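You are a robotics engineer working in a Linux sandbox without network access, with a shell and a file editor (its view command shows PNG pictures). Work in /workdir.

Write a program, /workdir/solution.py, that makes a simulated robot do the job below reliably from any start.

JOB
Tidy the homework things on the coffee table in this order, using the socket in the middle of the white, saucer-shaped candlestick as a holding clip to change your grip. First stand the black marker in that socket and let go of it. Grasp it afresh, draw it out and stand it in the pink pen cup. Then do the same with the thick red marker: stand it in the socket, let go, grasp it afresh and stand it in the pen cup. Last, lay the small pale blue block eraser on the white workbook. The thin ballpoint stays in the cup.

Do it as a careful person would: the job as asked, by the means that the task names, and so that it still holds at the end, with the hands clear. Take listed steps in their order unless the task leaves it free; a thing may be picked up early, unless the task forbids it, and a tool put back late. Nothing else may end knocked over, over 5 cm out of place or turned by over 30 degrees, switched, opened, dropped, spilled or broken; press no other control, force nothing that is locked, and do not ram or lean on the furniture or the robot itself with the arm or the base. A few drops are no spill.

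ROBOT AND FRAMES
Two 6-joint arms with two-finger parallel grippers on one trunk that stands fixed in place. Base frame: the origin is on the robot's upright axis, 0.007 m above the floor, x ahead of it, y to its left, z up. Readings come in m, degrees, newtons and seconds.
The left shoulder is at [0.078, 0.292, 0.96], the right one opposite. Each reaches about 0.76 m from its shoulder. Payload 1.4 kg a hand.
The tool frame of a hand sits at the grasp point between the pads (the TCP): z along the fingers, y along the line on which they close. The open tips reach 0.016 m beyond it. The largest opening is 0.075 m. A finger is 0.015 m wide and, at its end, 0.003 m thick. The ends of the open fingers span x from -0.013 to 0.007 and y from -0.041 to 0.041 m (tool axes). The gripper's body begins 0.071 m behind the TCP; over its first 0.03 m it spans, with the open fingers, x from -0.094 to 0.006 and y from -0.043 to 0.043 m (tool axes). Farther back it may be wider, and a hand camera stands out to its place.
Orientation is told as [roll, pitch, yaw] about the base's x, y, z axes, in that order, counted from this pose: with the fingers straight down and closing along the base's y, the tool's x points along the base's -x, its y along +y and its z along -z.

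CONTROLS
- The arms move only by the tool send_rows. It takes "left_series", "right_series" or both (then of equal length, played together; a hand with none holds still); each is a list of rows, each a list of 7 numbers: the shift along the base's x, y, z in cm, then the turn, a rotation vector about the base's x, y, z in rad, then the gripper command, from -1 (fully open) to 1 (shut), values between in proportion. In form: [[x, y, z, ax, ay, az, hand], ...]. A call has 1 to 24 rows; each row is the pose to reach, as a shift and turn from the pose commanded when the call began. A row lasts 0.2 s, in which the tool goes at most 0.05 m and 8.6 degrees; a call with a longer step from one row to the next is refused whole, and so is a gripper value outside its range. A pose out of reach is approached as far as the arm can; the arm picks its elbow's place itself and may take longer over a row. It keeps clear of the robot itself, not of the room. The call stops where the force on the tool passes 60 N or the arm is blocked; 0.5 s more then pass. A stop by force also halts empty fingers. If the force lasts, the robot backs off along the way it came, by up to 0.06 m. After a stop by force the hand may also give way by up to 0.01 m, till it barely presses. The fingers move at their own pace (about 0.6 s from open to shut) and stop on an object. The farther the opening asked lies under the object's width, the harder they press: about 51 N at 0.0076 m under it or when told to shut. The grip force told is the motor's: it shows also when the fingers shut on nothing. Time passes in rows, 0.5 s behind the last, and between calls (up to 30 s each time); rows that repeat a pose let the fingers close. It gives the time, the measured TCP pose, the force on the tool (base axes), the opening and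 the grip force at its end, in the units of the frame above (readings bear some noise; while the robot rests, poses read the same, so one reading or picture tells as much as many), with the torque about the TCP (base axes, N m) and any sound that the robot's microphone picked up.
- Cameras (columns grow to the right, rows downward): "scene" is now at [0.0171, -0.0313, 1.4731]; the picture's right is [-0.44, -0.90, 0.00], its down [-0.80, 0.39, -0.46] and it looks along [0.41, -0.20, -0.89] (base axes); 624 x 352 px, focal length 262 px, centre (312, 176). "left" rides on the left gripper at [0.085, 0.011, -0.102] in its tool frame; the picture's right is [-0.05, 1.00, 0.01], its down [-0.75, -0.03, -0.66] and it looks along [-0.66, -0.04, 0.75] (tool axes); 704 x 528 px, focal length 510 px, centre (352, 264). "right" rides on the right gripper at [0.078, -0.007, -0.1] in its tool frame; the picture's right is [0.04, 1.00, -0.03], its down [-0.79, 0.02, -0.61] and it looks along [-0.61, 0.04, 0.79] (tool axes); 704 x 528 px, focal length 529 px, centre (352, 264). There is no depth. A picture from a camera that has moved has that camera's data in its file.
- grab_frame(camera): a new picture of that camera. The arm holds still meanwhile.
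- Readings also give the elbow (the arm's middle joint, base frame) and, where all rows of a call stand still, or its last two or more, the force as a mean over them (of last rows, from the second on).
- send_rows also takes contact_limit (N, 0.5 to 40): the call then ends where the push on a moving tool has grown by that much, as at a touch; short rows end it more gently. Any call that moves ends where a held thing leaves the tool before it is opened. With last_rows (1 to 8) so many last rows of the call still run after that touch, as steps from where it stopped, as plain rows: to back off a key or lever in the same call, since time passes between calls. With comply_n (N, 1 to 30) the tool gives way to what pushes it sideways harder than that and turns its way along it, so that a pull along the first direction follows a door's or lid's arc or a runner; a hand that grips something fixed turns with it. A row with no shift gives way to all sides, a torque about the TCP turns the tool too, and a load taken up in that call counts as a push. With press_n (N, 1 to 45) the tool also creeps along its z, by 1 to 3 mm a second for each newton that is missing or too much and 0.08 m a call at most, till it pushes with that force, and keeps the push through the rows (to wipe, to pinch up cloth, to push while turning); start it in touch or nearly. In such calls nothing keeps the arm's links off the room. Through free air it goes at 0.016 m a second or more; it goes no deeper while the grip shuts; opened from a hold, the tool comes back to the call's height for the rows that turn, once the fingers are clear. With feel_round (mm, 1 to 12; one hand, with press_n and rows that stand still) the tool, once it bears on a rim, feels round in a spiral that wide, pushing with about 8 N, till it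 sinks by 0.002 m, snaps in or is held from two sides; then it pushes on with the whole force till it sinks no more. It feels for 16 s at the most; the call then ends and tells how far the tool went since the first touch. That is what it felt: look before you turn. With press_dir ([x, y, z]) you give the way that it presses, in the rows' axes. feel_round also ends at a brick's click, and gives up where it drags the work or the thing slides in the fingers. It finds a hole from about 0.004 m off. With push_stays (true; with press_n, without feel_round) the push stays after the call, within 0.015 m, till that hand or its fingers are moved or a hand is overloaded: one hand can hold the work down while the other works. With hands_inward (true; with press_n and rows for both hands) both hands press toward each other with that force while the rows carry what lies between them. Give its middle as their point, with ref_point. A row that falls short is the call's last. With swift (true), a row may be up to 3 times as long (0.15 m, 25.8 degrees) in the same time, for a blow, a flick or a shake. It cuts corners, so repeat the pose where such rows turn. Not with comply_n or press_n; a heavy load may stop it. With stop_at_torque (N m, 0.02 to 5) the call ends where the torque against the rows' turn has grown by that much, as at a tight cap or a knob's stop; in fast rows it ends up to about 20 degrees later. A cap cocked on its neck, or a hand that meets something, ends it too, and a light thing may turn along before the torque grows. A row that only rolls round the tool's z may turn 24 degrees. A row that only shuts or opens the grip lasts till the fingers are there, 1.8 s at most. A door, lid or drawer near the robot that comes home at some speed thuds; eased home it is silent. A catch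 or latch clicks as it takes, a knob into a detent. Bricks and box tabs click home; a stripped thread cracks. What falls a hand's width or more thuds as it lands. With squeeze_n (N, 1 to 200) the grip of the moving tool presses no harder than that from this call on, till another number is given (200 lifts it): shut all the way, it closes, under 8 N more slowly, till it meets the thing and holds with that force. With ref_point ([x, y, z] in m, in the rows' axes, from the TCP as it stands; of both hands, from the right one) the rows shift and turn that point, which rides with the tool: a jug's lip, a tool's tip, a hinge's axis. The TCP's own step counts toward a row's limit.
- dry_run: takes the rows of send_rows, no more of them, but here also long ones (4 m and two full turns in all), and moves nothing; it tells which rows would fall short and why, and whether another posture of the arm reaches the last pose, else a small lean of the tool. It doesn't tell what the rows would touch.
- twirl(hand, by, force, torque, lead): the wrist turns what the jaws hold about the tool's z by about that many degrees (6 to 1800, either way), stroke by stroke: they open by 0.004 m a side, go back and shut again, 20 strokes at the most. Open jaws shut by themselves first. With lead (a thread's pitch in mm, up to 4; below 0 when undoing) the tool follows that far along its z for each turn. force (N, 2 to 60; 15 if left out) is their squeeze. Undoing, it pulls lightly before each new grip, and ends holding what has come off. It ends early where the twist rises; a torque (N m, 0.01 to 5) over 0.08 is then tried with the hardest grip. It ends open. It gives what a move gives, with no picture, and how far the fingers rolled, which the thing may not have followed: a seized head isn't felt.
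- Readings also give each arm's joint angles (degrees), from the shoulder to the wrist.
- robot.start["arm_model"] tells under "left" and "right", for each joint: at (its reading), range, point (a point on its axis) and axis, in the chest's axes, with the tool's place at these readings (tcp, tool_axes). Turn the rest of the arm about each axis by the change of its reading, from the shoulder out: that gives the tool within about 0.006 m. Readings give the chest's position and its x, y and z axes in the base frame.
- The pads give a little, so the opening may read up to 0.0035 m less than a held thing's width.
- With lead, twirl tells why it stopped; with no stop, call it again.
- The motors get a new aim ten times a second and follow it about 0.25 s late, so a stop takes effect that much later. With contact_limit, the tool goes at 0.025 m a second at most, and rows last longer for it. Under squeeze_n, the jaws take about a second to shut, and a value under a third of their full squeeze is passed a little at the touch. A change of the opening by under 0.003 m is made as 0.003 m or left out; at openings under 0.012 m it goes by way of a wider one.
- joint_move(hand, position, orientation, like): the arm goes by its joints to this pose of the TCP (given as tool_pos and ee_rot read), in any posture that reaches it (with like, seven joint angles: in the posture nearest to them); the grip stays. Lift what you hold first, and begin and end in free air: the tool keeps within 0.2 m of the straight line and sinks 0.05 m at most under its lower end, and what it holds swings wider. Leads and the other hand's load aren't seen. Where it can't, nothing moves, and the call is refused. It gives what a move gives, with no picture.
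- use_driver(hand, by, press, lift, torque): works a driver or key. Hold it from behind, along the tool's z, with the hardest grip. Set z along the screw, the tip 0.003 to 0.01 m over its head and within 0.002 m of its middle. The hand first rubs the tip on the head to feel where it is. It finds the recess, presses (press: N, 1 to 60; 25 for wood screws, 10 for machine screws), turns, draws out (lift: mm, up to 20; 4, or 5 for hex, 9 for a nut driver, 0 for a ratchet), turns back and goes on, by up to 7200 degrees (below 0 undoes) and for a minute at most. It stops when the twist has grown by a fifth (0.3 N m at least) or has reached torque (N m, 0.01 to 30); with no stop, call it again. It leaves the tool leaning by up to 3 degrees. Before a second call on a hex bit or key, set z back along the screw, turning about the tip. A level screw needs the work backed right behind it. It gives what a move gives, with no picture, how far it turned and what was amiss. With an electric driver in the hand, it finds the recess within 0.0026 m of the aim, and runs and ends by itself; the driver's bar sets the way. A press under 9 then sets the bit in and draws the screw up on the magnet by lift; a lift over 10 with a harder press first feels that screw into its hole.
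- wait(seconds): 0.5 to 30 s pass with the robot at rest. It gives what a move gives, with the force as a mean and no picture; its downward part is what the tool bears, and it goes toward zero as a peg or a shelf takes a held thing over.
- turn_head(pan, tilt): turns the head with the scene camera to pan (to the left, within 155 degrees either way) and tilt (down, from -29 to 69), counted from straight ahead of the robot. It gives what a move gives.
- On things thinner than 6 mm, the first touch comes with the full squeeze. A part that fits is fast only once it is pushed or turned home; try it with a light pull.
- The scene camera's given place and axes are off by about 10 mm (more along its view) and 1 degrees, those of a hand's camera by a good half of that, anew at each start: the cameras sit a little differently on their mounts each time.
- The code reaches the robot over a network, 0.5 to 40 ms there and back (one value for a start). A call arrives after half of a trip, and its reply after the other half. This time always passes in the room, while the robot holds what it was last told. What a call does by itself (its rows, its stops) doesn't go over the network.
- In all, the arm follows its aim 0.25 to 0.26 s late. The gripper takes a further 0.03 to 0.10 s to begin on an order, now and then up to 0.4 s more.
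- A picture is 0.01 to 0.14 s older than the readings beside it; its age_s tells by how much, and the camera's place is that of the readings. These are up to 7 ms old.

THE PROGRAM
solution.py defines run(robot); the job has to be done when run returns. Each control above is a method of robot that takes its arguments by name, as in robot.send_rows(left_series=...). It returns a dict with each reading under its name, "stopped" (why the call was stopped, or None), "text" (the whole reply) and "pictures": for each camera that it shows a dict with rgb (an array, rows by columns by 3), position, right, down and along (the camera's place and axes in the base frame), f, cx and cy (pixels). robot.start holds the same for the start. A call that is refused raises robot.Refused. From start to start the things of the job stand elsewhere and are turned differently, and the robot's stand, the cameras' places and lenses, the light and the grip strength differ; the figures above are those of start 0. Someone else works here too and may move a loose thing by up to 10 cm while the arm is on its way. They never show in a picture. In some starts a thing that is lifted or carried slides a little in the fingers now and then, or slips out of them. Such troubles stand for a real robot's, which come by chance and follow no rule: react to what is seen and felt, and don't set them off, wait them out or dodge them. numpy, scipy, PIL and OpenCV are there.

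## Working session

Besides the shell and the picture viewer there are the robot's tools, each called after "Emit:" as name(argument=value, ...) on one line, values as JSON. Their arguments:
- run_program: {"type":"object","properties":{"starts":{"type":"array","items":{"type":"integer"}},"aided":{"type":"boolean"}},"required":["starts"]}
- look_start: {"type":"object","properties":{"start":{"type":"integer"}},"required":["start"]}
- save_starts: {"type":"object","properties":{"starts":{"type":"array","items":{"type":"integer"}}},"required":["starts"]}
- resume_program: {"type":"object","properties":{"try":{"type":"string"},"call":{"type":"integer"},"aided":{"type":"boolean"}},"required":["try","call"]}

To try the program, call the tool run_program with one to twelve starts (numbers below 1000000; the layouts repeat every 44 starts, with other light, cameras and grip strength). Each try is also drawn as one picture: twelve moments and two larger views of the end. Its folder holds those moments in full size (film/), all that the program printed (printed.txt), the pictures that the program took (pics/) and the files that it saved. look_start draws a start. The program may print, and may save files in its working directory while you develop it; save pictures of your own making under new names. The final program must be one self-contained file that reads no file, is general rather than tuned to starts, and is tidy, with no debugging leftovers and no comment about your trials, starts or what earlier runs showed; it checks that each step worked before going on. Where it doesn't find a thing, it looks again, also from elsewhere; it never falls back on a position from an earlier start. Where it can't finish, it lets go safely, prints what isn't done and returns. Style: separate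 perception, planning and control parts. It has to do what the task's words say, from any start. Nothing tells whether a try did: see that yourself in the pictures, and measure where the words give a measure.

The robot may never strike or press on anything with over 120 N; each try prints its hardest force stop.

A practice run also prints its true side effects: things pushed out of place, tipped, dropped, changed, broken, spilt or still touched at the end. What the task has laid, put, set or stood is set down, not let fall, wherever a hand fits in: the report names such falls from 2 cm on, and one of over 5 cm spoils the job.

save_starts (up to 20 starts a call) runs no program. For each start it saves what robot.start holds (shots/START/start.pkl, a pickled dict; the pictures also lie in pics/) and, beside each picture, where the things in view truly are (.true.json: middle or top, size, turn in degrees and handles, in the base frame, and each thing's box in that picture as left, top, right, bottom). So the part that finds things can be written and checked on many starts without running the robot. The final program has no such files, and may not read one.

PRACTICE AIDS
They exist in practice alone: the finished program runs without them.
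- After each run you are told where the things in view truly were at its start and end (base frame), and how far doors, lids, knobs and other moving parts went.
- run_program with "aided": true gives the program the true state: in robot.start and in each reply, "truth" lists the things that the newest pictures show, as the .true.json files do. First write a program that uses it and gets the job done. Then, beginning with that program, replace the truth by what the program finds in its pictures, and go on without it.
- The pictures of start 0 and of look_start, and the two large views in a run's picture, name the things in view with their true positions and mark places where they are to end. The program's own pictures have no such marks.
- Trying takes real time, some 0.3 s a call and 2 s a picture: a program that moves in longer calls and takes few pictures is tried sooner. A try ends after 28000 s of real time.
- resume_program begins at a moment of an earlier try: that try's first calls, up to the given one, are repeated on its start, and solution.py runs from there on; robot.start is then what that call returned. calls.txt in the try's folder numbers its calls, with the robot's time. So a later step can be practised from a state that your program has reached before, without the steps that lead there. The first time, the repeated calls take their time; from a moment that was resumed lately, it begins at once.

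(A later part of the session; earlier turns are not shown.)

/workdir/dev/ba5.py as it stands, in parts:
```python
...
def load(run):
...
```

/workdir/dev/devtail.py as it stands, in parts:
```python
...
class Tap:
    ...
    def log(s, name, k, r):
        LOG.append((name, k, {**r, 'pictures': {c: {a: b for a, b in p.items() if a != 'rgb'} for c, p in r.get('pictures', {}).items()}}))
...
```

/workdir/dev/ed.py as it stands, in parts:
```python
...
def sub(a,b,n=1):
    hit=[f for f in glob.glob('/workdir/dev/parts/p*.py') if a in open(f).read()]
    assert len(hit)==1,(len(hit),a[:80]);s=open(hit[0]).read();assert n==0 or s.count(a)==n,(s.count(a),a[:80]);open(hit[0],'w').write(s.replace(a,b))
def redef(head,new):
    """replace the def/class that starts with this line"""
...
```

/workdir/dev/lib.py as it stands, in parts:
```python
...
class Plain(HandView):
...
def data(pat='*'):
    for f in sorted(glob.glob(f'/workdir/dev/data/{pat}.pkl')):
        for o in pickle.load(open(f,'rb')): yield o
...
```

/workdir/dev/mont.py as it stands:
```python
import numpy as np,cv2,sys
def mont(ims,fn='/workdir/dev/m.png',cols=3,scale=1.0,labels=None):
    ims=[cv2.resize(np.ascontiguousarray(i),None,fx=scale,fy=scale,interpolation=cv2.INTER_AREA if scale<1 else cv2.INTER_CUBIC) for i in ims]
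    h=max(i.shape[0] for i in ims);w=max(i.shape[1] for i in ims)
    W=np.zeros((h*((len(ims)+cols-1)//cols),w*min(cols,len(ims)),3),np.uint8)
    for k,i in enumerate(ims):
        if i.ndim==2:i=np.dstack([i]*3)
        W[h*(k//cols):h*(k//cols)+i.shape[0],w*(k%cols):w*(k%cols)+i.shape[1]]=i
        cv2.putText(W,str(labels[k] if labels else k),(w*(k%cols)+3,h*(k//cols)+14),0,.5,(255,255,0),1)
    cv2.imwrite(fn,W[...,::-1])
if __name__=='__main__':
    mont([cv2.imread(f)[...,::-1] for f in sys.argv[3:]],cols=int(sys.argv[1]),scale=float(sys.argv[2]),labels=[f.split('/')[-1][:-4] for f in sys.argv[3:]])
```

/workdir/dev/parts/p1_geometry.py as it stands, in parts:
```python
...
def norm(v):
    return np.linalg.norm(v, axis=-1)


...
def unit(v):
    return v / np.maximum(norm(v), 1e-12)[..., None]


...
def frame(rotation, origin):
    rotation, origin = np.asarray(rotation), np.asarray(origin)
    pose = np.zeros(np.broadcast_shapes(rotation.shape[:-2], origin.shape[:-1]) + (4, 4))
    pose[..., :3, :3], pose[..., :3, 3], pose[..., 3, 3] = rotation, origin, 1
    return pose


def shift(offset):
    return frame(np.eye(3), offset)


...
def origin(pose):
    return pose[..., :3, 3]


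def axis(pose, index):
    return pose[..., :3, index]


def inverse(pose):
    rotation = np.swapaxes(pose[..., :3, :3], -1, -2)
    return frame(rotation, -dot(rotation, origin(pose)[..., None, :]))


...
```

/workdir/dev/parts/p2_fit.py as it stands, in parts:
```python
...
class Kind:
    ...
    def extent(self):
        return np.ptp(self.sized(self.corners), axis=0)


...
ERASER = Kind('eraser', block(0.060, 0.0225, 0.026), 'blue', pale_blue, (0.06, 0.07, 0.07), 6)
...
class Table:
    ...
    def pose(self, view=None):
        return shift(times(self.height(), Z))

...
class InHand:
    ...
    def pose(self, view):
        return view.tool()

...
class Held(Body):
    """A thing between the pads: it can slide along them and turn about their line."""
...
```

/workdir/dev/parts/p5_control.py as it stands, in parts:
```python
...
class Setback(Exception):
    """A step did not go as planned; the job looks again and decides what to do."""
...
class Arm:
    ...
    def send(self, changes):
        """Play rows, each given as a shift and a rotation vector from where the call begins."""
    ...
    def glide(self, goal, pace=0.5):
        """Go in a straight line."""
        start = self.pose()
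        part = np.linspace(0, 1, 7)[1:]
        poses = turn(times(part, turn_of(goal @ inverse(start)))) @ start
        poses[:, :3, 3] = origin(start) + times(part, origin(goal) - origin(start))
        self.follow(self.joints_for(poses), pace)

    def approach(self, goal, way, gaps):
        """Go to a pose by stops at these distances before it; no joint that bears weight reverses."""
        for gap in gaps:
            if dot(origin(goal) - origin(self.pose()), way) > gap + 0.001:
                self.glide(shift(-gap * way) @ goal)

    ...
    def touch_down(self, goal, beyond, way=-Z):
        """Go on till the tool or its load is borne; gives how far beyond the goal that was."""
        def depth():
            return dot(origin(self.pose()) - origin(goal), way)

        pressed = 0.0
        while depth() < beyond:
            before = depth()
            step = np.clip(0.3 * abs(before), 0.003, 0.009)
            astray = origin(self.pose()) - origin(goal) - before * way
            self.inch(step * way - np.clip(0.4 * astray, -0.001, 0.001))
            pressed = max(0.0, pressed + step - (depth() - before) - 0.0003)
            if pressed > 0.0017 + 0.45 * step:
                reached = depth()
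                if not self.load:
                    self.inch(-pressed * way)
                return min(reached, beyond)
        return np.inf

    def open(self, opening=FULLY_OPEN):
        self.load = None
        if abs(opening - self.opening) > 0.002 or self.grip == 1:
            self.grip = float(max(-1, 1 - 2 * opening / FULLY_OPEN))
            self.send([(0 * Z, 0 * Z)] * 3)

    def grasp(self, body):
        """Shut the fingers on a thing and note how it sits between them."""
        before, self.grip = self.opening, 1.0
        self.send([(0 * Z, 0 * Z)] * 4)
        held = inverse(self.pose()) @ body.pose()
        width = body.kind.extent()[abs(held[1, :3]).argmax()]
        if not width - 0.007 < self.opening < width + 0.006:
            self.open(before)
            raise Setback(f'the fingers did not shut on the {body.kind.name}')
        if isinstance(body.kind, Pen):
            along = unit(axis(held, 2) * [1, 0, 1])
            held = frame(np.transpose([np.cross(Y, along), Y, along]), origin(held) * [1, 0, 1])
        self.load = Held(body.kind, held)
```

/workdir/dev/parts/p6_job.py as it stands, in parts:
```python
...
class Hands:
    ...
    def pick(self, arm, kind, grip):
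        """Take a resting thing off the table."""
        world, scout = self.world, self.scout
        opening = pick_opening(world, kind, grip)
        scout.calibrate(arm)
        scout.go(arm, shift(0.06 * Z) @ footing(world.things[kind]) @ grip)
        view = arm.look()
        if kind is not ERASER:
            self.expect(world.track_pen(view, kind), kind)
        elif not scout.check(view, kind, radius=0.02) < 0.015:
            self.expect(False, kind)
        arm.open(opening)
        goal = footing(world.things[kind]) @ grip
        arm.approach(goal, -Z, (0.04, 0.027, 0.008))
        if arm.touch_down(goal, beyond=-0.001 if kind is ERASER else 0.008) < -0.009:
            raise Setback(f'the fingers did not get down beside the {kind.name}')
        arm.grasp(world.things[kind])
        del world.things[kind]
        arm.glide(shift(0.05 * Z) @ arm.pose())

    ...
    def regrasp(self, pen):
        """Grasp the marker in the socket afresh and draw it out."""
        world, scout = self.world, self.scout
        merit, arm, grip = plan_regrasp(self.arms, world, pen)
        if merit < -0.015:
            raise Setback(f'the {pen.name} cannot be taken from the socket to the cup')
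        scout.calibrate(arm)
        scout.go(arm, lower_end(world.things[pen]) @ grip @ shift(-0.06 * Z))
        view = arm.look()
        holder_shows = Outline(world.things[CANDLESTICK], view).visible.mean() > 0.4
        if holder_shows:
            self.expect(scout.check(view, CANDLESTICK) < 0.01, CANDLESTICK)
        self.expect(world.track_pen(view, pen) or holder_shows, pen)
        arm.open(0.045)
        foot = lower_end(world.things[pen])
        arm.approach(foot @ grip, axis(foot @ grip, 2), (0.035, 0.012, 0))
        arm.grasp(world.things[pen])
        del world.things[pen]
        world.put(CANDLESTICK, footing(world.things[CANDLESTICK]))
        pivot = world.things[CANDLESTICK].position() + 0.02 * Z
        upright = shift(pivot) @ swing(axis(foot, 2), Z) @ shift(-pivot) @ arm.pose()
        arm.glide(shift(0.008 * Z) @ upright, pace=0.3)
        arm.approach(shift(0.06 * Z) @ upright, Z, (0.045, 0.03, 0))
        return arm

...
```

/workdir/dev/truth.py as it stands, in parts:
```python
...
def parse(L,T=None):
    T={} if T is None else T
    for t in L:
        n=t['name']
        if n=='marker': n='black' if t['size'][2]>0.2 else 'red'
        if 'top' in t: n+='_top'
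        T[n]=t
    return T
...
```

```bash
cd /workdir/dev && cat parts/p3_world.py devtail.py build.sh ed.py take.py ev.py st.py
```

```text
# ======================================================================================
# Perception, 4: where the things are
# ======================================================================================

UNSURE_LIFTS = (-0.05, -0.025, 0.0, 0.025, 0.05)


def pen_ends(pose, pen):
    """The plain end and the cap end."""
    return place(pose, np.outer([-0.5, 0.5], pen.length * Z))


def footing(body):
    """The level frame under a resting thing."""
    pose = body.pose() @ inverse(body.kind.rest)
    return shift(origin(pose)) @ turn(np.arctan2(pose[1, 0], pose[0, 0]) * Z)


def ways_to_stand(pen, holder):
    """Places of the lower end, and directions, that a pen can take in a holder."""
    if holder is CANDLESTICK:
        slopes = disc(0.64, 0.011)
        return times(SOCKET_FLOOR + 0.006 * norm(slopes), Z) - 0.013 * slopes, unit(Z + slopes)
    feet, tops = (disc(radius - pen.radius + 0.003, 0.003) for radius in (CUP_FLOOR_RADIUS, CUP_TOP_RADIUS))
    if pen is BALLPOINT:
        tops = (CUP_TOP_RADIUS - pen.radius) * heading(np.arange(0, 360, 3) * DEG)
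    foot, top = grid(range(len(feet)), range(len(tops)))
    return feet[foot] + CUP_FLOOR * Z, unit(tops[top] - feet[foot] + (CUP_TOP - CUP_FLOOR) * Z)


class World:
    """The things' places and the cameras' errors, adjusted together over all sightings."""

    def __init__(self):
        self.table = Table()
        self.things = {}
        self.sightings = []
        self.supported, self.last_place = [], {}
        self.scene_mount = Unknown(0.01, 0.01, 0.015, *[1 * DEG] * 3)

    def on_workbook(self, points):
        if WORKBOOK not in self.things:
            return False
        offsets = place(inverse(footing(self.things[WORKBOOK])), np.atleast_2d(points))
        return bool(np.all(abs(offsets[:, :2]) < WORKBOOK.extent()[:2] / 2))

    def resting(self, kind, position, yaw, play, lift=0.0):
        """A thing that rests on the table or the workbook; play is how far its height may seem off."""
        on_paper = kind in (BLACK, RED, ERASER) and self.on_workbook(position)
        lift = lift + on_paper * WORKBOOK.extent()[2]
        guess = shift(position * LEVEL + lift * Z) @ turn(yaw * Z) @ kind.rest
        if isinstance(kind, Pen):
            sigma = [play, 0.03, 0.03, 0.2, 0.7 * DEG, 0]
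        else:
            sigma = [0.03, 0.03, play, 3 * play, 3 * play, 0.2 * (len(kind.yaws) > 1)]
        body = Body(kind, self.table, guess, sigma)
        if on_paper:
            body.cue = CUE_ON_PAPER[kind.cue]
        return body

    def detect(self, view, kind, centre, radius, lifts=(0.0,), least=0.45):
        """Search the table round a point for a resting thing, in one picture."""
        play = 0.02 if lifts is UNSURE_LIFTS else 0.005
        guesses = []
        for lift in lifts:
            guesses += sweep(view, lambda at, yaw: self.resting(kind, at, yaw, play, lift),
                             centre, radius, 5 if len(lifts) == 1 else 2)
        return best_fit(guesses, [view], least)

    def detect_pen(self, view, pen, centre, radius, least=0.48):
        """Search the table round a point for a lying marker, in one picture."""
        guesses = sweep(view, lambda at, yaw: self.resting(pen, at, yaw, 0.003), centre, radius, 10)
        found = []
        for base in map(footing, guesses + [self.things[pen]] if pen in self.things else guesses):
            for flip in (0, np.pi):
                body = self.resting(pen, origin(base), turn_of(base)[2] + flip, 0.003)
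                found.append(climb(body, [view], ACROSS_FINELY, LENGTHWISE, ACROSS, LENGTHWISE,
                                   ACROSS_FINELY, SHIFT_FINELY))
        found = [body for body in found if pen_colour(body, [view]) > 0.55]
        return most_alike(found, least)

    def track_pen(self, view, pen):
        """Refine a marker's place sideways from a picture of a part of it; tells whether it is there."""
        known = self.things[pen]
        body = Body(pen, known.carrier, known.local(), [0.002, 0.002, 0.003, DEG, DEG, 0])
        towards = place(inverse(body.pose()), origin(view.camera())[None])[0]
        if known.carrier is not self.table:
            body.guess = body.guess @ turn(np.arctan2(towards[1], towards[0]) * Z)
        climb(body, [view], ACROSS, {SLIDE: (0.012, 0.0006)}, ACROSS_FINELY)
        flanks, marks = pen_edges(body, view)
        body.error.value[SLIDE] = 0
        there = np.nansum(flanks) > 0.45 * max(2, np.isfinite(flanks).sum()) and not np.all(marks < 0.25)
        if there and pen_colour(body, [view]) >= 0.5:
            self.things[pen] = body
        return self.things[pen] is body

    def detect_socket(self, view, known, radius):
        """Find the candlestick near a known place by its hole, where little else of it shows."""
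        x, y, _ = origin(view.camera()) - known.position()
        facing = shift(origin(known.local())) @ turn(np.arctan2(y, x) * Z)
        found = Body(CANDLESTICK, self.table, facing, [radius / 2, radius / 2, 0, 0, 0, 0])
        parts = [found, Body(SOCKET, found, np.eye(4), np.zeros(6))]
        outlines = [Outline(part, view) for part in parts]
        offsets = np.linspace(-radius, radius, 41)
        found.error.value = np.stack(grid(offsets, offsets, 0, 0, 0, 0), -1)
        support = sum(outline.support(3).mean(-1) for outline in outlines)
        found.error.value = found.error.value[(support - 4 * norm(found.error.value)).argmax()]
        fit(parts, [view], [found.error], reaches=(3, 2, 2))
        rim, hole = (Outline(part, view) for part in parts)
        view.known_edges.append(hole.pixels)
        return found if max(rim.score(), hole.score()) > 0.5 else None

    def put(self, kind, base):
        """Believe from now on that a thing rests at this footing, whatever was sighted before."""
        self.things[kind] = self.resting(kind, origin(base), turn_of(base)[2], 0.001)
        for pen in self.pens_in(kind):
            pen.carrier = self.things[kind]

    def sighted(self, found, view, same_within=0.01):
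        """Take in a detection; gives how far the thing is from where it was believed to be."""
        kind, known = found.kind, self.things.get(found.kind)
        gap = ground_gap(found, known) if known else np.inf
        self.last_place[kind] = found.position()
        if isinstance(kind, Pen):
            self.things[kind] = found
            return gap
        if gap > same_within:
            self.put(kind, footing(found))
        elif len(kind.yaws) > 1 and dot(axis(footing(found), 0), axis(footing(known), 0)) < 0:
            found = reverse(found)
        outline, = fit([found], [view], [found.error], reaches=(2.5, 2))
        outline.body = self.things[kind]
        outline.weights *= 1.0 if kind is CANDLESTICK else 0.4
        self.sightings.append(outline)
        return gap

    def refine(self):
        """Adjust everything to all sightings, and drop those that don't agree with the rest."""
        while self.sightings:
            unknowns = list(dict.fromkeys(u for s in self.sightings for u in s.unknowns()))
            adjust(self.sightings, unknowns, tolerance=1000, rounds=3)
            errors = [np.average(s.misfit() ** 2, weights=s.weights + 1e-9) for s in self.sightings]
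            if max(errors) < 2.5 ** 2:
                return
            del self.sightings[np.argmax(errors)]

    def shift_pens(self, offset):
        """Lying pens have no part in the adjustment; this lets them follow what it has shifted."""
        for kind, body in self.things.items():
            if isinstance(kind, Pen) and body.carrier is self.table:
                body.guess = shift(offset * LEVEL) @ body.guess

    def standing(self, pen, holder, foot, lean):
        """A pen that stands in a holder, with its lower end at foot (holder's axes)."""
        guess = shift(foot + lean * pen.length / 2) @ swing(Z, lean)
        sigma = [0.004, 0.004, 0.0015, 2.5 * DEG, 2.5 * DEG, 0]
        return Body(pen, self.things[holder], guess, sigma)

    def detect_standing(self, views, pen, holder, least=None):
        """Find how a pen stands in the socket or in the cup."""
        def rough_promise(feet, leans):
            trials = self.standing(pen, holder, feet, leans)
            return pen_contrast(trials, views) * (pen_colour(trials, views, 0.15) > 0.4)

        feet, leans = ways_to_stand(pen, holder)
        promise = in_batches(rough_promise, feet, leans)
        short_list = np.argsort(-promise)[:1000]
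        feet, leans = feet[short_list], leans[short_list]
        promise = promise[short_list] * pen_likeness(self.standing(pen, holder, feet, leans), views)
        found = []
        for _ in range(6):
            best = promise.argmax()
            found.append(climb(self.standing(pen, holder, feet[best], leans[best]), views,
                               *[PITCH_FINELY, ACROSS_FINELY, SHIFT_FINELY] * 2))
            promise[norm(leans - leans[best]) < 0.04] = 0
        found = [body for body in found if pen_colour(body, views, 0.15) > 0.4]
        return most_alike(found, 0.33 + 0.4 / len(views) if least is None else least)

    def sight_standing(self, views, pen, holder):
        """Update the pens believed to be in a holder, and this one; gives those that are seen."""
        seen = []
        for kind in (BLACK, RED, BALLPOINT):
            if kind is BALLPOINT:
                views = [view.duplicate() for view in views]
                for view, marker in itertools.product(views, seen):
                    view.hide(Outline(self.things[marker], view).pixels, margin=2)
            found = (kind is pen or self.holder_of(kind) is holder) and self.detect_standing(views, kind, holder)
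            if found:
                self.things[kind] = found
                seen.append(kind)
        return seen

    def shows_on_paper(self, view):
        """Whether blue shows where the eraser is believed to be; its sunlit sides look like paper."""
        rim = Outline(self.things[ERASER], view).pixels
        inside, around = (rim.mean(0) + np.multiply.outer(scales, rim - rim.mean(0))
                          for scales in (np.linspace(0.3, 1.1, 9), [1.6, 2]))
        blueness = view.cue('blue on white')[0]
        paper = np.quantile(sample(blueness, around), 0.8)
        return ((sample(blueness, inside) > paper + 3) & view.shows(inside)).mean() > 0.06

    def holder_of(self, kind):
        return getattr(getattr(self.things.get(kind), 'carrier', None), 'kind', None)

    def pens_in(self, holder):
        return [body for kind, body in self.things.items() if self.holder_of(kind) is holder]

    def capsules(self, without=()):
        """The things as obstacles: (one end, other end, radius)."""
        found = []
        for kind, body in self.things.items():
            pose = body.pose()
            if kind in without:
                continue
            if isinstance(kind, Pen):
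                found.append((*pen_ends(pose, kind), kind.radius))
            elif kind is CUP:
                found.append((*place(pose, np.outer([0.03, 0.1], Z)), 0.046))
                if BALLPOINT not in self.things:
                    found.append((*place(pose, np.outer([0.13, 0.13], Z)), 0.068))
            elif kind is CANDLESTICK:
                found.append((*place(pose, np.outer([-0.05, -0.05], Z)), 0.09))
            elif kind is ERASER:
                found.append((*place(pose, np.outer([-0.022, 0.022], X) + 0.013 * Z), 0.018))
            else:
                for y in np.linspace(-0.093, 0.093, 7):
                    found.append((*place(pose, np.outer([-0.138, 0.138], X) + y * Y), 0.017))
        return found


def reverse(body):
    """The same resting thing, turned end for end."""
    rest = body.kind.rest
    guess = body.local() @ inverse(rest) @ turn(np.pi * Z) @ rest
    return Body(body.kind, body.carrier, guess, body.error.sigma)


def ground_gap(a, b):
    """How far apart two estimates of a resting thing are; along a pen it counts less."""
    change = inverse(footing(b)) @ footing(a)
    weights = [0.4, 1, 0] if isinstance(a.kind, Pen) else LEVEL
    return norm(origin(change) * weights) + 0.3 * a.kind.extent().max() * abs(change[1, 0])


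# ---- dev only
import pickle, time, traceback
LOG, TRACE = [], []
class Tap:
    def __init__(s, robot):
        s.r, s.start, s.Refused = robot, robot.start, robot.Refused
        s.log('start', {}, robot.start)
    def log(s, name, k, r):
        LOG.append((name, k, {**r, 'pictures': {c: {a: b for a, b in p.items() if a != 'rgb'} for c, p in r.get('pictures', {}).items()}}))
    def __getattr__(s, name):
        def call(**k):
            _flush()
            r = getattr(s.r, name)(**k); s.log(name, k, r); return r
        return call
def _short(a):
    if isinstance(a, Kind): return a.name
    if isinstance(a, Arm): return a.side
    if isinstance(a, Body): return '%s:%.2f' % (a.kind.name, getattr(a, 'score', -1))
    if isinstance(a, (float, np.floating)): return '%.4f' % a
    if isinstance(a, (bool, np.bool_, str)) or a is None: return str(a)
    if isinstance(a, tuple): return ' '.join(filter(None, map(_short, a)))
    if isinstance(a, np.ndarray) and a.shape == (3,): return str(a.round(2))
    return ''
DEPTH = [0]
def _trace(owner, name):
    f = owner[name] if isinstance(owner, dict) else getattr(owner, name)
    def g(*a, **k):
        i = len(TRACE); TRACE.append('%3d %s%s(%s)' % (len(LOG) - 1, ' ' * DEPTH[0], name, _short(a))); DEPTH[0] += 1
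        try:
            r = f(*a, **k); TRACE[i] += ' -> ' + _short(r) if r is not None or name.startswith('detect') else ''; return r
        except Setback as e:
            TRACE[i] += ' !! %s' % e; raise
        finally: DEPTH[0] -= 1
    owner.__setitem__(name, g) if isinstance(owner, dict) else setattr(owner, name, g)
for _o, _ns in ((Job, [n for n in vars(Job) if n[0] != '_' and n != 'run']), (Scout, 'survey check find find_standing locate glance see_on_paper'.split()), (World, [n for n in vars(World) if n[:5] in ('detec', 'track')]),
                (Arm, ['touch_down', 'grasp']), (globals(), ['plan_pick', 'plan_relay', 'plan_regrasp', 'measure_held'])):
    for _n in _ns: _trace(_o, _n)
VIEWS, PEND, JOB, PRIOR = [], [], [], {}
def _flush():
    while PEND and JOB:
        a, v, i = PEND.pop(); W = JOB[0].world
        if not i: continue
        th = {k.name: (b.pose(), b.carrier is W.table) for k, b in W.things.items()}
        VIEWS.append(dict(i=i, v=v, done=False, side=a.side, q=v.joints, prior=a.load and PRIOR[a.side], load=a.load and (a.load.kind.name, a.load.local()), f=v.focal, opening=v.opening, esize=ERASER.size.value,
                          npic=sum(len(r['pictures']) for _, _, r in LOG[1:i + 1])))
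        for o in VIEWS:
            if not o['done']: o.update(cam=o['v'].camera(), tool=o['v'].tool(), h=W.table.height(), things=th, done=a.calibration.done)
def _wrap(owner, name, after):
    f = getattr(owner, name)
    def g(s, *a, **k):
        r = f(s, *a, **k); after(s, r); return r
    setattr(owner, name, g)
_wrap(Arm, 'look', lambda s, v: PEND.append((s, v, len(LOG) - 1)))
_wrap(Arm, 'grasp', lambda s, r: PRIOR.__setitem__(s.side, (s.load.local(), len(LOG) - 1)))
_wrap(Job, '__init__', lambda s, r: JOB.append(s))
_run = run
def run(robot):
    try: _run(Tap(robot))
    except Exception: print(traceback.format_exc()[-700:])
    finally:
        _flush(); pickle.dump([{k: v for k, v in o.items() if k != 'v'} for o in VIEWS], open('views.pkl', 'wb'))
        pickle.dump(LOG, open('log.pkl', 'wb')); open('trace.txt', 'w').write('\n'.join(TRACE) + '\n')
        import resource; open('use.txt', 'w').write('%d MB %d s\n' % (resource.getrusage(0).ru_maxrss // 1024, time.process_time()))
#!/bin/sh
cd /workdir/dev; cat parts/p*.py > ../solution.py; [ "$1" = final ] || cat devtail.py >> ../solution.py; python3 -c "exec(open('../solution.py').read())"
import glob
def sub(a,b,n=1):
    hit=[f for f in glob.glob('/workdir/dev/parts/p*.py') if a in open(f).read()]
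    assert len(hit)==1,(len(hit),a[:80]);s=open(hit[0]).read();assert n==0 or s.count(a)==n,(s.count(a),a[:80]);open(hit[0],'w').write(s.replace(a,b))
def redef(head,new):
    """replace the def/class that starts with this line"""
    hit=[f for f in glob.glob('/workdir/dev/parts/p*.py') if '\n'+head in open(f).read()];assert len(hit)==1,(hit,head)
    L=open(hit[0]).read().split('\n');I=[i for i,l in enumerate(L) if l.startswith(head)];assert len(I)==1,head;i=I[0];ind=len(head)-len(head.lstrip());j=i+1
    while j<len(L) and (not L[j].strip() or len(L[j])-len(L[j].lstrip())>ind): j+=1
    k=j
    while not L[k-1].strip(): k-=1
    open(hit[0],'w').write('\n'.join(L[:i]+(new.strip('\n').split('\n')+L[k:] if new.strip() else L[j:])))
"""take.py NNN: views.pkl -> data/"""
import sys,glob,pickle,os,truth as tr
for d in [d for d in glob.glob(f'/workdir/runs/{sys.argv[1]}*') if os.path.exists(d+'/views.pkl')]:
    L=pickle.load(open(d+'/log.pkl','rb'));V=pickle.load(open(d+'/views.pkl','rb'));P=sorted(glob.glob(d+'/pics/*.png'),key=lambda f:int(f.split('/')[-1].split('_')[0]))[2:];T={};j=0
    for o in V:
        while j<=o['i']: tr.parse(L[j][2].get('truth',[]),T);j+=1
        o.update(T=dict(T),fresh=list(tr.parse(L[o['i']][2].get('truth',[]))),file=P[o['npic']],run=os.path.basename(d))
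    pickle.dump(V,open('/workdir/dev/data/'+os.path.basename(d)+'.pkl','wb'))
"""ev.py RUN [a b]: key events with the markers' true state"""
import pickle,sys,re,numpy as np,truth as tr
d='/workdir/runs/'+sys.argv[1].replace('_','_start');a,b=(list(map(int,sys.argv[2:4]))+[0,9999])[:2] if len(sys.argv)>2 else (0,9999)
L=pickle.load(open(d+'/log.pkl','rb'));T={};S=[]
for n,k,r in L: tr.parse(r.get('truth',[]),T);S.append(dict(T))
prev=None
for l in open(d+'/trace.txt'):
    i=int(l.split()[0]);t=l.strip().split(None,1)[1].replace(' marker','').replace('candlestick','cs').replace('pen cup','cup').replace('ballpoint','bp')
    if not a<=i<=b or re.match(r'detect\(|check|persist|detect_pen|locate|deliver|glance|survey|look_over|detect_socket.*> cs|track_pen.*True|advance.*(True|False)|find.*True',t): continue
    t=re.sub(r'(left|right) 0.0\d+ \[(.*)\]',lambda m:m[1]+' lean%.0f'%np.degrees(np.arcsin(min(1,np.hypot(*map(float,m[2].split()[:2]))))),t)
    if 'lean' in t and 'inf' in t: continue
    for k in('black','red'):
        if k in t and k in S[i] and re.match('detect_st|measure',t): t+=' t%.0f'%S[i][k].get('tilt',0)
    t=re.sub(r'-> (black|red|bp):','',t).replace('detect_standing','ds').replace('measure_held','mh').replace('touch_down','td').replace('find_standing','fs').replace(' -> ','>')
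    if t!=prev: print(i,t,end='; ')
    prev=t
print()
"""st.py RUN a b [pen]: compact steps; pen's middle relative to the socket (or cup)"""
import pickle,sys,numpy as np,truth as tr
L=pickle.load(open('/workdir/runs/'+sys.argv[1].replace('_','_start')+'/log.pkl','rb'));a,b=map(int,sys.argv[2:4]);T={}
f=lambda v,d=0:','.join('%.*f'%(d,x) for x in v).replace('-0,','0,')
for i,(n,k,r) in enumerate(L[:b+1]):
    tr.parse(r.get('truth',[]),T)
    if 'left_tool_pos' not in r: continue
    if i>=a and n=='send_rows':
        s='left' if 'left_series' in k else 'right';R=np.array(k[s+'_series']);x=''
        if len(sys.argv)>4:
            t=T[sys.argv[4]];h=T['pen cup']['centre']-np.r_[0,0,.0585] if len(sys.argv)>5 else T['white candlestick_top']['top'];x='| '+f((np.array(t['centre'])-h-[0,0,t['size'][2]/2])*1e3)+' t%.0f'%t.get('tilt',0)
        print(i,'c',f(R[-1,:3]*10),'g',f((np.array(r[s+'_tool_pos'])-last[s+'_tool_pos'])*1000,1),'F',f(r[s+'_contact_force']),x,r['stopped'] or '','REACH'*('out of reach' in r['text']),*([r[s+'_gripper_width']] if abs(r[s+'_gripper_width']-last[s+'_gripper_width'])>.0004 else []),*[l[:90] for l in r['text'].split('\n') if 'sound' in l or 'thud' in l or 'left the' in l])
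    last=r
```

```bash
cd /workdir/dev && cp -r parts parts_v4 && cat > e14.py <<'EOF'
from ed import *
sub('''        if arm.touch_down(goal, beyond=-0.001 if kind is ERASER else 0.008) < -0.009:
            raise Setback(f'the fingers did not get down beside the {kind.name}')
        arm.grasp(world.things[kind])
''','''        beyond = -0.001 if kind is ERASER else 0.008
        depth = min(arm.touch_down(goal, beyond), beyond)
        if depth < -0.009:
            raise Setback(f'the fingers did not get down beside the {kind.name}')
        arm.grasp(kind, shift(-depth * Z) @ world.things[kind].pose())
''')
sub("arm.grasp(world.things[pen])","arm.grasp(pen, world.things[pen].pose())")
redef('    def grasp(self, body):','''
    def grasp(self, kind, pose):
        """Shut the fingers on a thing at this pose and note how it sits between them."""
        before, self.grip = self.opening, 1.0
        self.send([(0 * Z, 0 * Z)] * 4)
        held = inverse(self.pose()) @ pose
        width = kind.extent()[abs(held[1, :3]).argmax()]
        if not width - 0.007 < self.opening < width + 0.006:
            self.open(before)
            raise Setback(f'the fingers did not shut on the {kind.name}')
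        if isinstance(kind, Pen):
            along = unit(axis(held, 2) * [1, 0, 1])
            held = frame(np.transpose([np.cross(Y, along), Y, along]), origin(held) * [1, 0, 1])
        self.load = Held(kind, held)
''')
sub('''        pressed = 0.0
        while depth() < beyond:''','''        self.glide(shift(0.002 * way) @ self.pose())
        pressed = 0.0
        while depth() < beyond:''')
sub("arm.approach(goal, -Z, (0.04, 0.027, 0.008))","arm.approach(goal, -Z, (0.04, 0.027, 0.01))")
EOF
python3 e14.py && ./build.sh && export OMP_NUM_THREADS=1 && python3 ev.py 016_5 0 200 | cut -c1-1800; echo; python3 ev.py 016_15 250 999 | cut -c1-2500
```

```text
44 ds(bp cup) 0.80; 44 advance_marker(black) !! the fingers did not get down beside the black; 48 plan_pick(black)>0.0120 left; 54 td(left)>-0.0123; 63 plan_pick(black)>0.0120 left; 69 td(left)>-0.0007; 74 grasp(left black:0.44); 79 mh(black:0.00) 0.59 t0; 85 mh(black:0.00) 0.60 t1; 95 td(left lean0)>0.0023; 108 ds(black cs) 0.67 t0; 108 plan_regrasp(black)>0.0119 left; 114 grasp(left black:0.65); 121 mh(black:0.00) 0.70 t4; 124 td(left lean3)>-0.0018; 150 ds(black cup) 0.72 t2; 150 ds(bp cup) 0.56; 152 plan_pick(red)>0.0120 left; 158 td(left)>-0.0016; 163 grasp(left red:0.50); 168 mh(red:0.00) 0.60 t0; 171 mh(red:0.00) 0.57 t1; 183 td(left lean0)>0.0029; 197 ds(red cs) 0.77 t1; 197 plan_regrasp(red)>0.0119 left; 

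252 advance_eraser() !! the eraser is not seen where it was; 258 plan_pick(eraser)>0.0043 left; 266 plan_pick(eraser)>0.0042 left; 273 td(left)>inf; 276 grasp(left eraser:0.00); 281 td(left)>-0.0042; 294 see_on_paper()>True; 
```

```bash
cd /workdir/dev && export OMP_NUM_THREADS=1 && python3 st.py 016_5 48 58 | cut -c1-150; sed -n '/^ 4[4-9]\|^ 5[0-9]\|^ 6[0-9]/p' ../runs/016_start5/trace.txt | grep -v 'detect(' | cut -c1-110; cat ../runs/016_start15/printed.txt; python3 ev.py 016_15 0 252 | cut -c1-2500
```

```text
49 c -13,-35,-36 g -19.0,-29.6,-43.1 F 1,-1,-3   
51 c 0,0,0 g 0.3,0.4,0.1 F 1,0,-3    0.0227
52 c -8,6,-29 g -3.7,2.0,-20.5 F 0,1,3   
53 c 0,-1,-14 g 0.2,-3.8,-13.1 F 1,2,4   
54 c 3,5,-19 g 0.3,3.9,-13.2 F -5,2,15   
55 c 0,-1,-4 g 0.3,-0.2,-0.3 F -5,2,20   
56 c 0,-1,-4 g 0.3,-1.1,-0.7 F -8,3,27   
57 c 0,0,6 g 0.5,0.1,0.5 F -5,-1,16   
58 c 5,-7,127 g 1.9,-0.1,112.7 F 1,0,-4   
 44    check(pen cup) -> 0.0010
 44    detect_standing(ballpoint pen cup) -> ballpoint:0.80
 44 persist()
 44  advance_marker(black marker) !! the fingers did not get down beside the black marker
 44   locate(black marker)
 44    find(black marker) -> True
 46     check(black marker [0.32 0.04 0.42] 0.2000) -> inf
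 46      detect_pen(black marker [0.32 0.04 0.42] 0.2000) -> black marker:0.67
 48     check(black marker) -> 0.0015
 48      detect_pen(black marker [0.32 0.06 0.43] 0.1200) -> black marker:0.58
 48     check(red marker) -> 0.0022
 48      detect_pen(red marker [0.32 0.04 0.43] 0.1200) -> red marker:0.81
 48   plan_pick(black marker) -> 0.0120 left
 50   track_pen(black marker) -> True
 54   touch_down(left) -> -0.0123
 59  advance_marker(black marker) -> False
 59   locate(black marker)
 59    find(black marker) -> True
 61     check(black marker) -> 0.0315
 61      detect_pen(black marker [0.33 0.06 0.43] 0.1200) -> black marker:0.69
 63     check(black marker) -> 0.0007
 63      detect_pen(black marker [0.37 0.09 0.43] 0.1200) -> black marker:0.66
 63     check(red marker) -> 0.0007
 63      detect_pen(red marker [0.32 0.04 0.43] 0.1200) -> red marker:0.74
 63   plan_pick(black marker) -> 0.0120 left
 65   track_pen(black marker) -> True
 69   touch_down(left) -> -0.0007
Trying again: the eraser is not to be found.
Trying again: the eraser is not to be found.
Trying again: the eraser is not seen where it was.
27 ds(bp cup) 0.76; 31 plan_pick(black)>0.0120 left; 37 td(left)>-0.0027; 42 grasp(left black:0.48); 47 mh(black:0.00) 0.47 t0; 50 mh(black:0.00) 0.46 t1; 63 td(left lean0)>0.0070; 77 ds(black cs) 0.60 t1; 77 plan_regrasp(black)>0.0118 left; 83 grasp(left black:0.60); 90 mh(black:0.00) 0.62 t3; 92 td(left lean3)>-0.0089; 115 ds(black cup) 0.68 t13; 115 ds(bp cup) 0.60; 117 plan_pick(red)>0.0116 left; 123 td(left)>-0.0016; 128 grasp(left red:0.56); 133 mh(red:0.00) 0.34 t1; 136 mh(red:0.00) 0.44 t2; 139 mh(red:0.00) 0.47 t1; 147 td(left lean0)>0.0055; 161 ds(red cs) 0.70 t0; 161 plan_regrasp(red)>0.0118 left; 167 grasp(left red:0.70); 174 mh(red:0.00) 0.70 t3; 177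 td(left lean3)>-0.0019; 202 ds(black cup) 0.71 t13; 202 ds(red cup) 0.63 t3; 202 ds(bp cup) 0.59; 202 advance_eraser() !! the eraser is not to be found; 205 find(eraser)>False; 230 advance_eraser() !! the eraser is not to be found; 232 find(eraser)>False; 252 advance_eraser() !! the eraser is not seen where it was; 
```

```bash
cd /workdir/dev && export OMP_NUM_THREADS=1 && cat w.py | head -40; cat > tp.py <<'EOF'
"""tp.py RUN thing [a b]: true place whenever it changes"""
import pickle,sys,numpy as np,truth as tr
L=pickle.load(open('/workdir/runs/'+sys.argv[1].replace('_','_start')+'/log.pkl','rb'));T={};p=None
a,b=map(int,sys.argv[3:5]) if len(sys.argv)>3 else (0,9999)
for i,(n,k,r) in enumerate(L):
    tr.parse(r.get('truth',[]),T)
    t=[v for k,v in T.items() if sys.argv[2] in k]
    if t and a<=i<=b:
        t=t[0];c=np.array(t.get('centre',t.get('top')))
        if p is None or np.linalg.norm(c-p)>0.004: print(i,c.round(3),{k:v for k,v in t.items() if k in('tilt','yaw','turn')},end='; ');p=c
print()
EOF
python3 tp.py 016_5 black 0 70; python3 tp.py 016_15 eraser; sed -n '/^2[0-6][0-9]/p' ../runs/016_start15/trace.txt | grep -v 'check(' | cut -c1-90 | tr -s ' ' | tr '\n' ';'
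```

```text
"""w.py scale run:i,i ... : whole views with beliefs"""
from lib import *
ims=[];lab=[];sc=float(sys.argv[1]);K={k.name:k for k in KN.values()}
for a in sys.argv[2:]:
    r,I=a.split(':');D={o['i']:o for o in data(r.replace('_','_start'))}
    for i in (I.split(',') if '-' not in I else [i for i in D if int(I.split('-')[0])<=i<=int(I.split('-')[1])]):
        o=D[int(i)];v=Plain(o);t=Table();t.error.value[0]=-.43;ERASER.size.value=o.get('esize',np.zeros(3))
        B=[Body(K[n],t,P,[0]*6) for n,(P,_) in o['things'].items()]+([Held(K[o['load'][0]],o['load'][1])] if o['load'] else [])
        im=np.clip((v.rgb/255.)**.7*255,0,255).astype(np.uint8)
        for b in B:
            for u in Outline(b,v).pixels[::3]: cv2.circle(im,tuple(np.clip(u,-99,9999).round().astype(int).tolist()),1,(0,255,0),-1)
            if isinstance(b.kind,Pen): cv2.circle(im,tuple(np.clip(v.pixels(b.in_camera(v,np.array([.55*b.kind.length*Z])))[0],-99,9999).astype(int).tolist()),4,(255,255,0),-1)
        ims.append(im[:470]);lab.append(f'{r} {i}')
mont(ims,cols=int(1770//(704*sc)),labels=lab,scale=sc)
0 [0.325 0.062 0.429] {'yaw': -88.0, 'tilt': 90}; 52 [0.369 0.076 0.429] {'yaw': -88.0, 'tilt': 90}; 58 [0.371 0.088 0.429] {'yaw': -87.0, 'tilt': 90}; 
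0 [0.315 0.303 0.438] {'yaw': 179.0, 'tilt': 0}; 278 [0.314 0.303 0.489] {'yaw': 179.0, 'tilt': 0}; 279 [0.506 0.009 0.51 ] {'yaw': 61.0, 'tilt': 0}; 281 [0.504 0.011 0.48 ] {'yaw': 61.0, 'tilt': 1}; 282 [0.507 0.009 0.47 ] {'yaw': 61.0, 'tilt': 1}; 283 [0.507 0.009 0.464] {'yaw': 61.0, 'tilt': 1}; 284 [0.508 0.008 0.459] {'yaw': 61.0, 'tilt': 1}; 286 [0.509 0.008 0.453] {'yaw': 61.0, 'tilt': 1}; 288 [0.512 0.005 0.452] {'yaw': 61.0, 'tilt': 0}; 
200 detect(pen cup [0.49 0.17 0.42] 0.1200) -> pen cup:0.57;202 detect(pen cup [0.49 0.17 0.42] 0.1200) -> pen cup:0.58;202 detect_standing(black marker pen cup) -> black marker:0.71;202 detect_standing(red marker pen cup) -> red marker:0.63;202 detect_standing(ballpoint pen cup) -> ballpoint:0.59;202 persist();202 advance_eraser() !! the eraser is not to be found;202 find(workbook) -> True;205 detect(workbook [ 0.55 -0.05 0.42] 0.1200) -> workbook:0.89;205 find(eraser) -> False;207 detect(eraser [0.33 0.3 0.42] 0.1200) -> None;209 detect(eraser [0.33 0.3 0.42] 0.2000) -> None;209 glance(eraser) -> [0.33 0.31 0.42];212 detect(eraser [0.49 0.17 0.42] 0.5000) -> eraser:0.80;214 detect(eraser [0.33 0.31 0.42] 0.2000) -> None;216 detect(eraser [0.34 0.03 0.42] 0.2000) -> None;218 detect(eraser [0.29 0.19 0.42] 0.2000) -> eraser:0.72;220 detect(eraser [0.33 0.3 0.42] 0.1200) -> None;222 detect(eraser [ 0.53 -0.03 0.42] 0.2000) -> None;224 detect(eraser [0.39 0.36 0.42] 0.2000) -> eraser:0.86;226 detect(eraser [0.33 0.3 0.42] 0.1200) -> None;228 detect(eraser [0.7 0.13 0.42] 0.2000) -> None;230 detect(eraser [0.63 0.33 0.42] 0.2000) -> None;230 advance_eraser() !! the eraser is not to be found;230 find(workbook) -> True;232 detect(workbook [ 0.55 -0.05 0.42] 0.1200) -> workbook:0.89;232 find(eraser) -> False;234 detect(eraser [0.33 0.3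 0.42] 0.2000) -> None;234 glance(eraser) -> [0.33 0.31 0.42];238 detect(eraser [0.49 0.17 0.42] 0.5000) -> eraser:0.81;240 detect(eraser [0.33 0.31 0.42] 0.2000) -> None;242 detect(eraser [0.34 0.03 0.42] 0.2000) -> None;244 detect(eraser [0.29 0.19 0.42] 0.2000) -> None;246 detect(eraser [ 0.53 -0.03 0.42] 0.2000) -> None;248 detect(eraser [0.39 0.36 0.42] 0.2000) -> None;250 detect(eraser [0.7 0.13 0.42] 0.2000) -> None;252 detect(eraser [0.63 0.33 0.42] 0.2000) -> None;252 advance_eraser() !! the eraser is not seen where it was;252 find(workbook) -> True;254 detect(workbook [ 0.55 -0.05 0.42] 0.1200) -> workbook:0.88;254 find(eraser) -> True;256 detect(eraser [0.33 0.3 0.42] 0.2000) -> eraser:0.86;258 detect(eraser [0.33 0.3 0.42] 0.1200) -> eraser:0.89;258 plan_pick(eraser) -> 0.0043 left;261 detect(eraser [0.33 0.3 0.42] 0.0200) -> None;261 advance_eraser() -> False;261 find(workbook) -> True;264 detect(workbook [ 0.55 -0.05 0.42] 0.1200) -> workbook:0.89;264 find(eraser) -> True;266 detect(eraser [0.33 0.3 0.42] 0.1200) -> eraser:0.89;266 plan_pick(eraser) -> 0.0042 left;269 detect(eraser [0.33 0.3 0.42] 0.0200) -> None;
```

```bash
cd /workdir/dev && export OMP_NUM_THREADS=1 && python3 w.py 0.62 016_15:207,214,218,220,234,244,258,261
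```

```text
(no output)
```

View /workdir/dev/m.png

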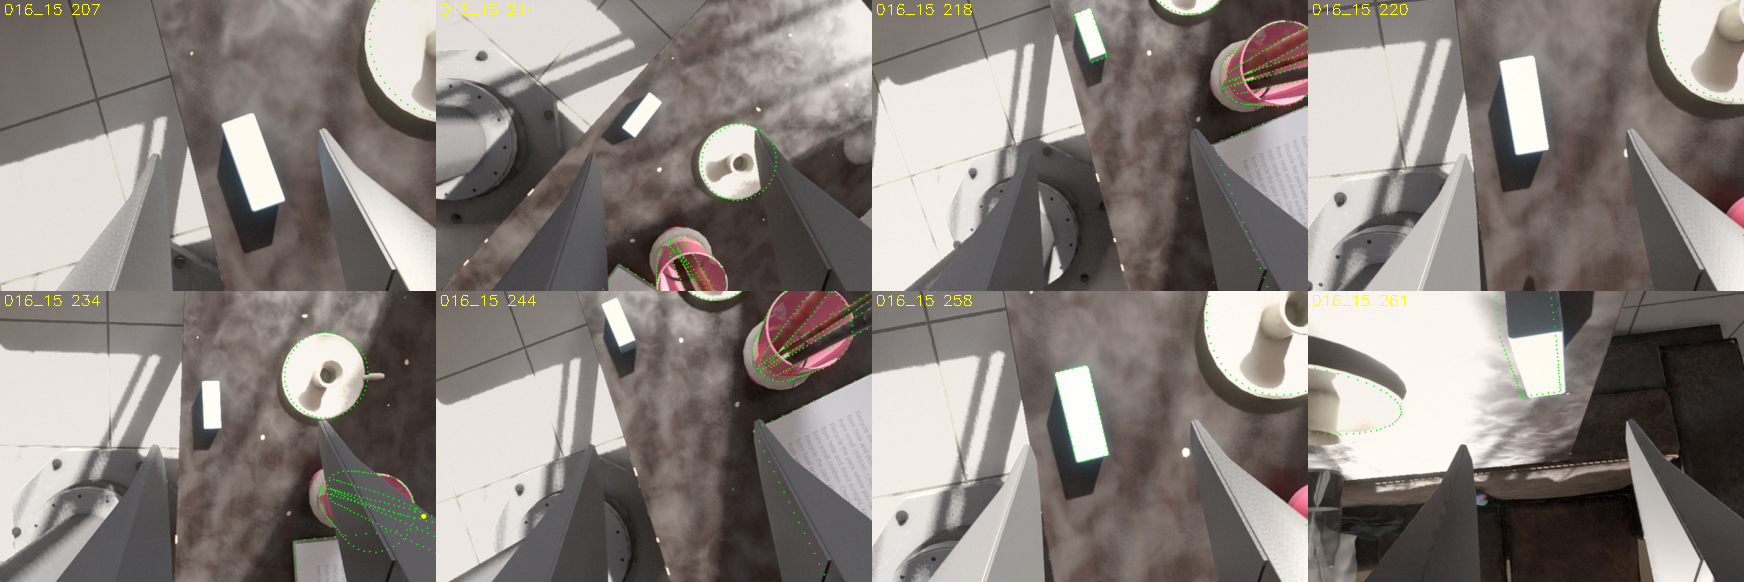

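```bash
cd /workdir/dev && export OMP_NUM_THREADS=1 && cat lib.py | head -60; ls data | wc -l; ls data | sed 's/_start/_/;s/.pkl//' | tr '\n' ' '; python3 - <<'EOF'
from lib import *
D={o['i']:o for o in data('016_start15')}
for i,p in((207,(410,260)),(207,(375,290)),(220,(352,170)),(258,(340,200)),(218,(352,55))):
    v=Plain(D[i]);print(i,v.rgb[p[1]-3:p[1]+3,p[0]-3:p[0]+3].reshape(-1,3).mean(0).round())
EOF
```

```text
import pickle,glob,time,sys,os,truth as tr
from mont import mont
for _f in sorted(glob.glob('/workdir/dev/parts/p*.py')): exec(compile(open(_f).read(),_f,'exec'))
np.set_printoptions(precision=1,suppress=True,linewidth=220)
def told(st,c): return frame(Rotation.from_euler('xyz',st[c+'_ee_rot'],degrees=True).as_matrix()@np.diag([-1.,1,-1]),st[c+'_tool_pos'])
KN={'black':BLACK,'red':RED,'eraser':ERASER,'workbook':WORKBOOK,'pen cup':CUP,'white candlestick_top':CANDLESTICK,'ballpoint pen':BALLPOINT}
def tpos(T,n): return np.array(T[n].get('centre') or T[n]['top'])
def draw(view,bodies,k=1,gamma=.7):
    im=np.clip((view.rgb/255.)**gamma*255,0,255).astype(np.uint8);im[view.free==0]//=2
    im=cv2.resize(im,None,fx=k,fy=k,interpolation=cv2.INTER_CUBIC)
    for b in bodies:
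        if b is None: continue
        for u in (b if isinstance(b,Outline) else Outline(b,view)).pixels:
            x,y=((u+.5)*k).astype(int)
            if 0<=x<im.shape[1] and 0<=y<im.shape[0]: im[y:y+2,x:x+2]=(0,255,0)
    return im
class Plain(HandView):
    def __init__(s,o):
        C=o['cam'];View.__init__(s,dict(rgb=np.ascontiguousarray(cv2.imread(o['file'])[...,::-1]),f=o['f'],cx=352,cy=264,right=C[:3,0],down=C[:3,1],along=C[:3,2],position=C[:3,3]));s.o=o;s.opening=o['opening'];s.hide_hand()
    def tool(s): return s.o['tool']
    def mount(s): return inverse(s.o['tool'])@s.o['cam']
    def unknowns(s): return []
def data(pat='*'):
    for f in sorted(glob.glob(f'/workdir/dev/data/{pat}.pkl')):
        for o in pickle.load(open(f,'rb')): yield o
def world_of(o):
    W=World();W.table.error.value[0]=o['h']-.43
    for k in KN.values():
        if k.name in o['things']:
            P,rest=o['things'][k.name];b=W.resting(k,0*Z,0,.001);b.guess=shift(-o['h']*Z)@P
            if rest: W.things[k]=b
    return W
def strip(v,P,k=3,w=14,l=125):
    a=P[:3,2];c=P[:3,3];s=unit(np.cross(a,c-v.camera()[:3,3]))
    pts=c+np.arange(-l,l,1/k)[None,:,None]/1000*a+np.arange(-w,w,1/k)[:,None,None]/1000*s
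    im=sample(v.rgb,v.project(pts),cv2.INTER_CUBIC);return ((im/255.)**.6*255).astype(np.uint8)
def offset(o): return (o['things']['candlestick'][0][:3,3]-tpos(o['T'],'white candlestick_top'))*LEVEL
if os.path.exists('/workdir/dev/m.png'): os.remove('/workdir/dev/m.png')
34
010_23 011_0 011_16 011_4 012_0 012_16 012_2 012_23 012_4 012_5 013_0 013_16 013_2 013_4 014_1 014_10 014_11 014_2 014_4 014_7 014_8 014_9 016_1 016_12 016_13 016_14 016_15 016_17 016_18 016_19 016_3 016_5 016_6 016_7 207 [254. 248. 233.]
207 [23. 27. 31.]
220 [255. 254. 240.]
258 [254. 254. 252.]
218 [255. 254. 249.]
```

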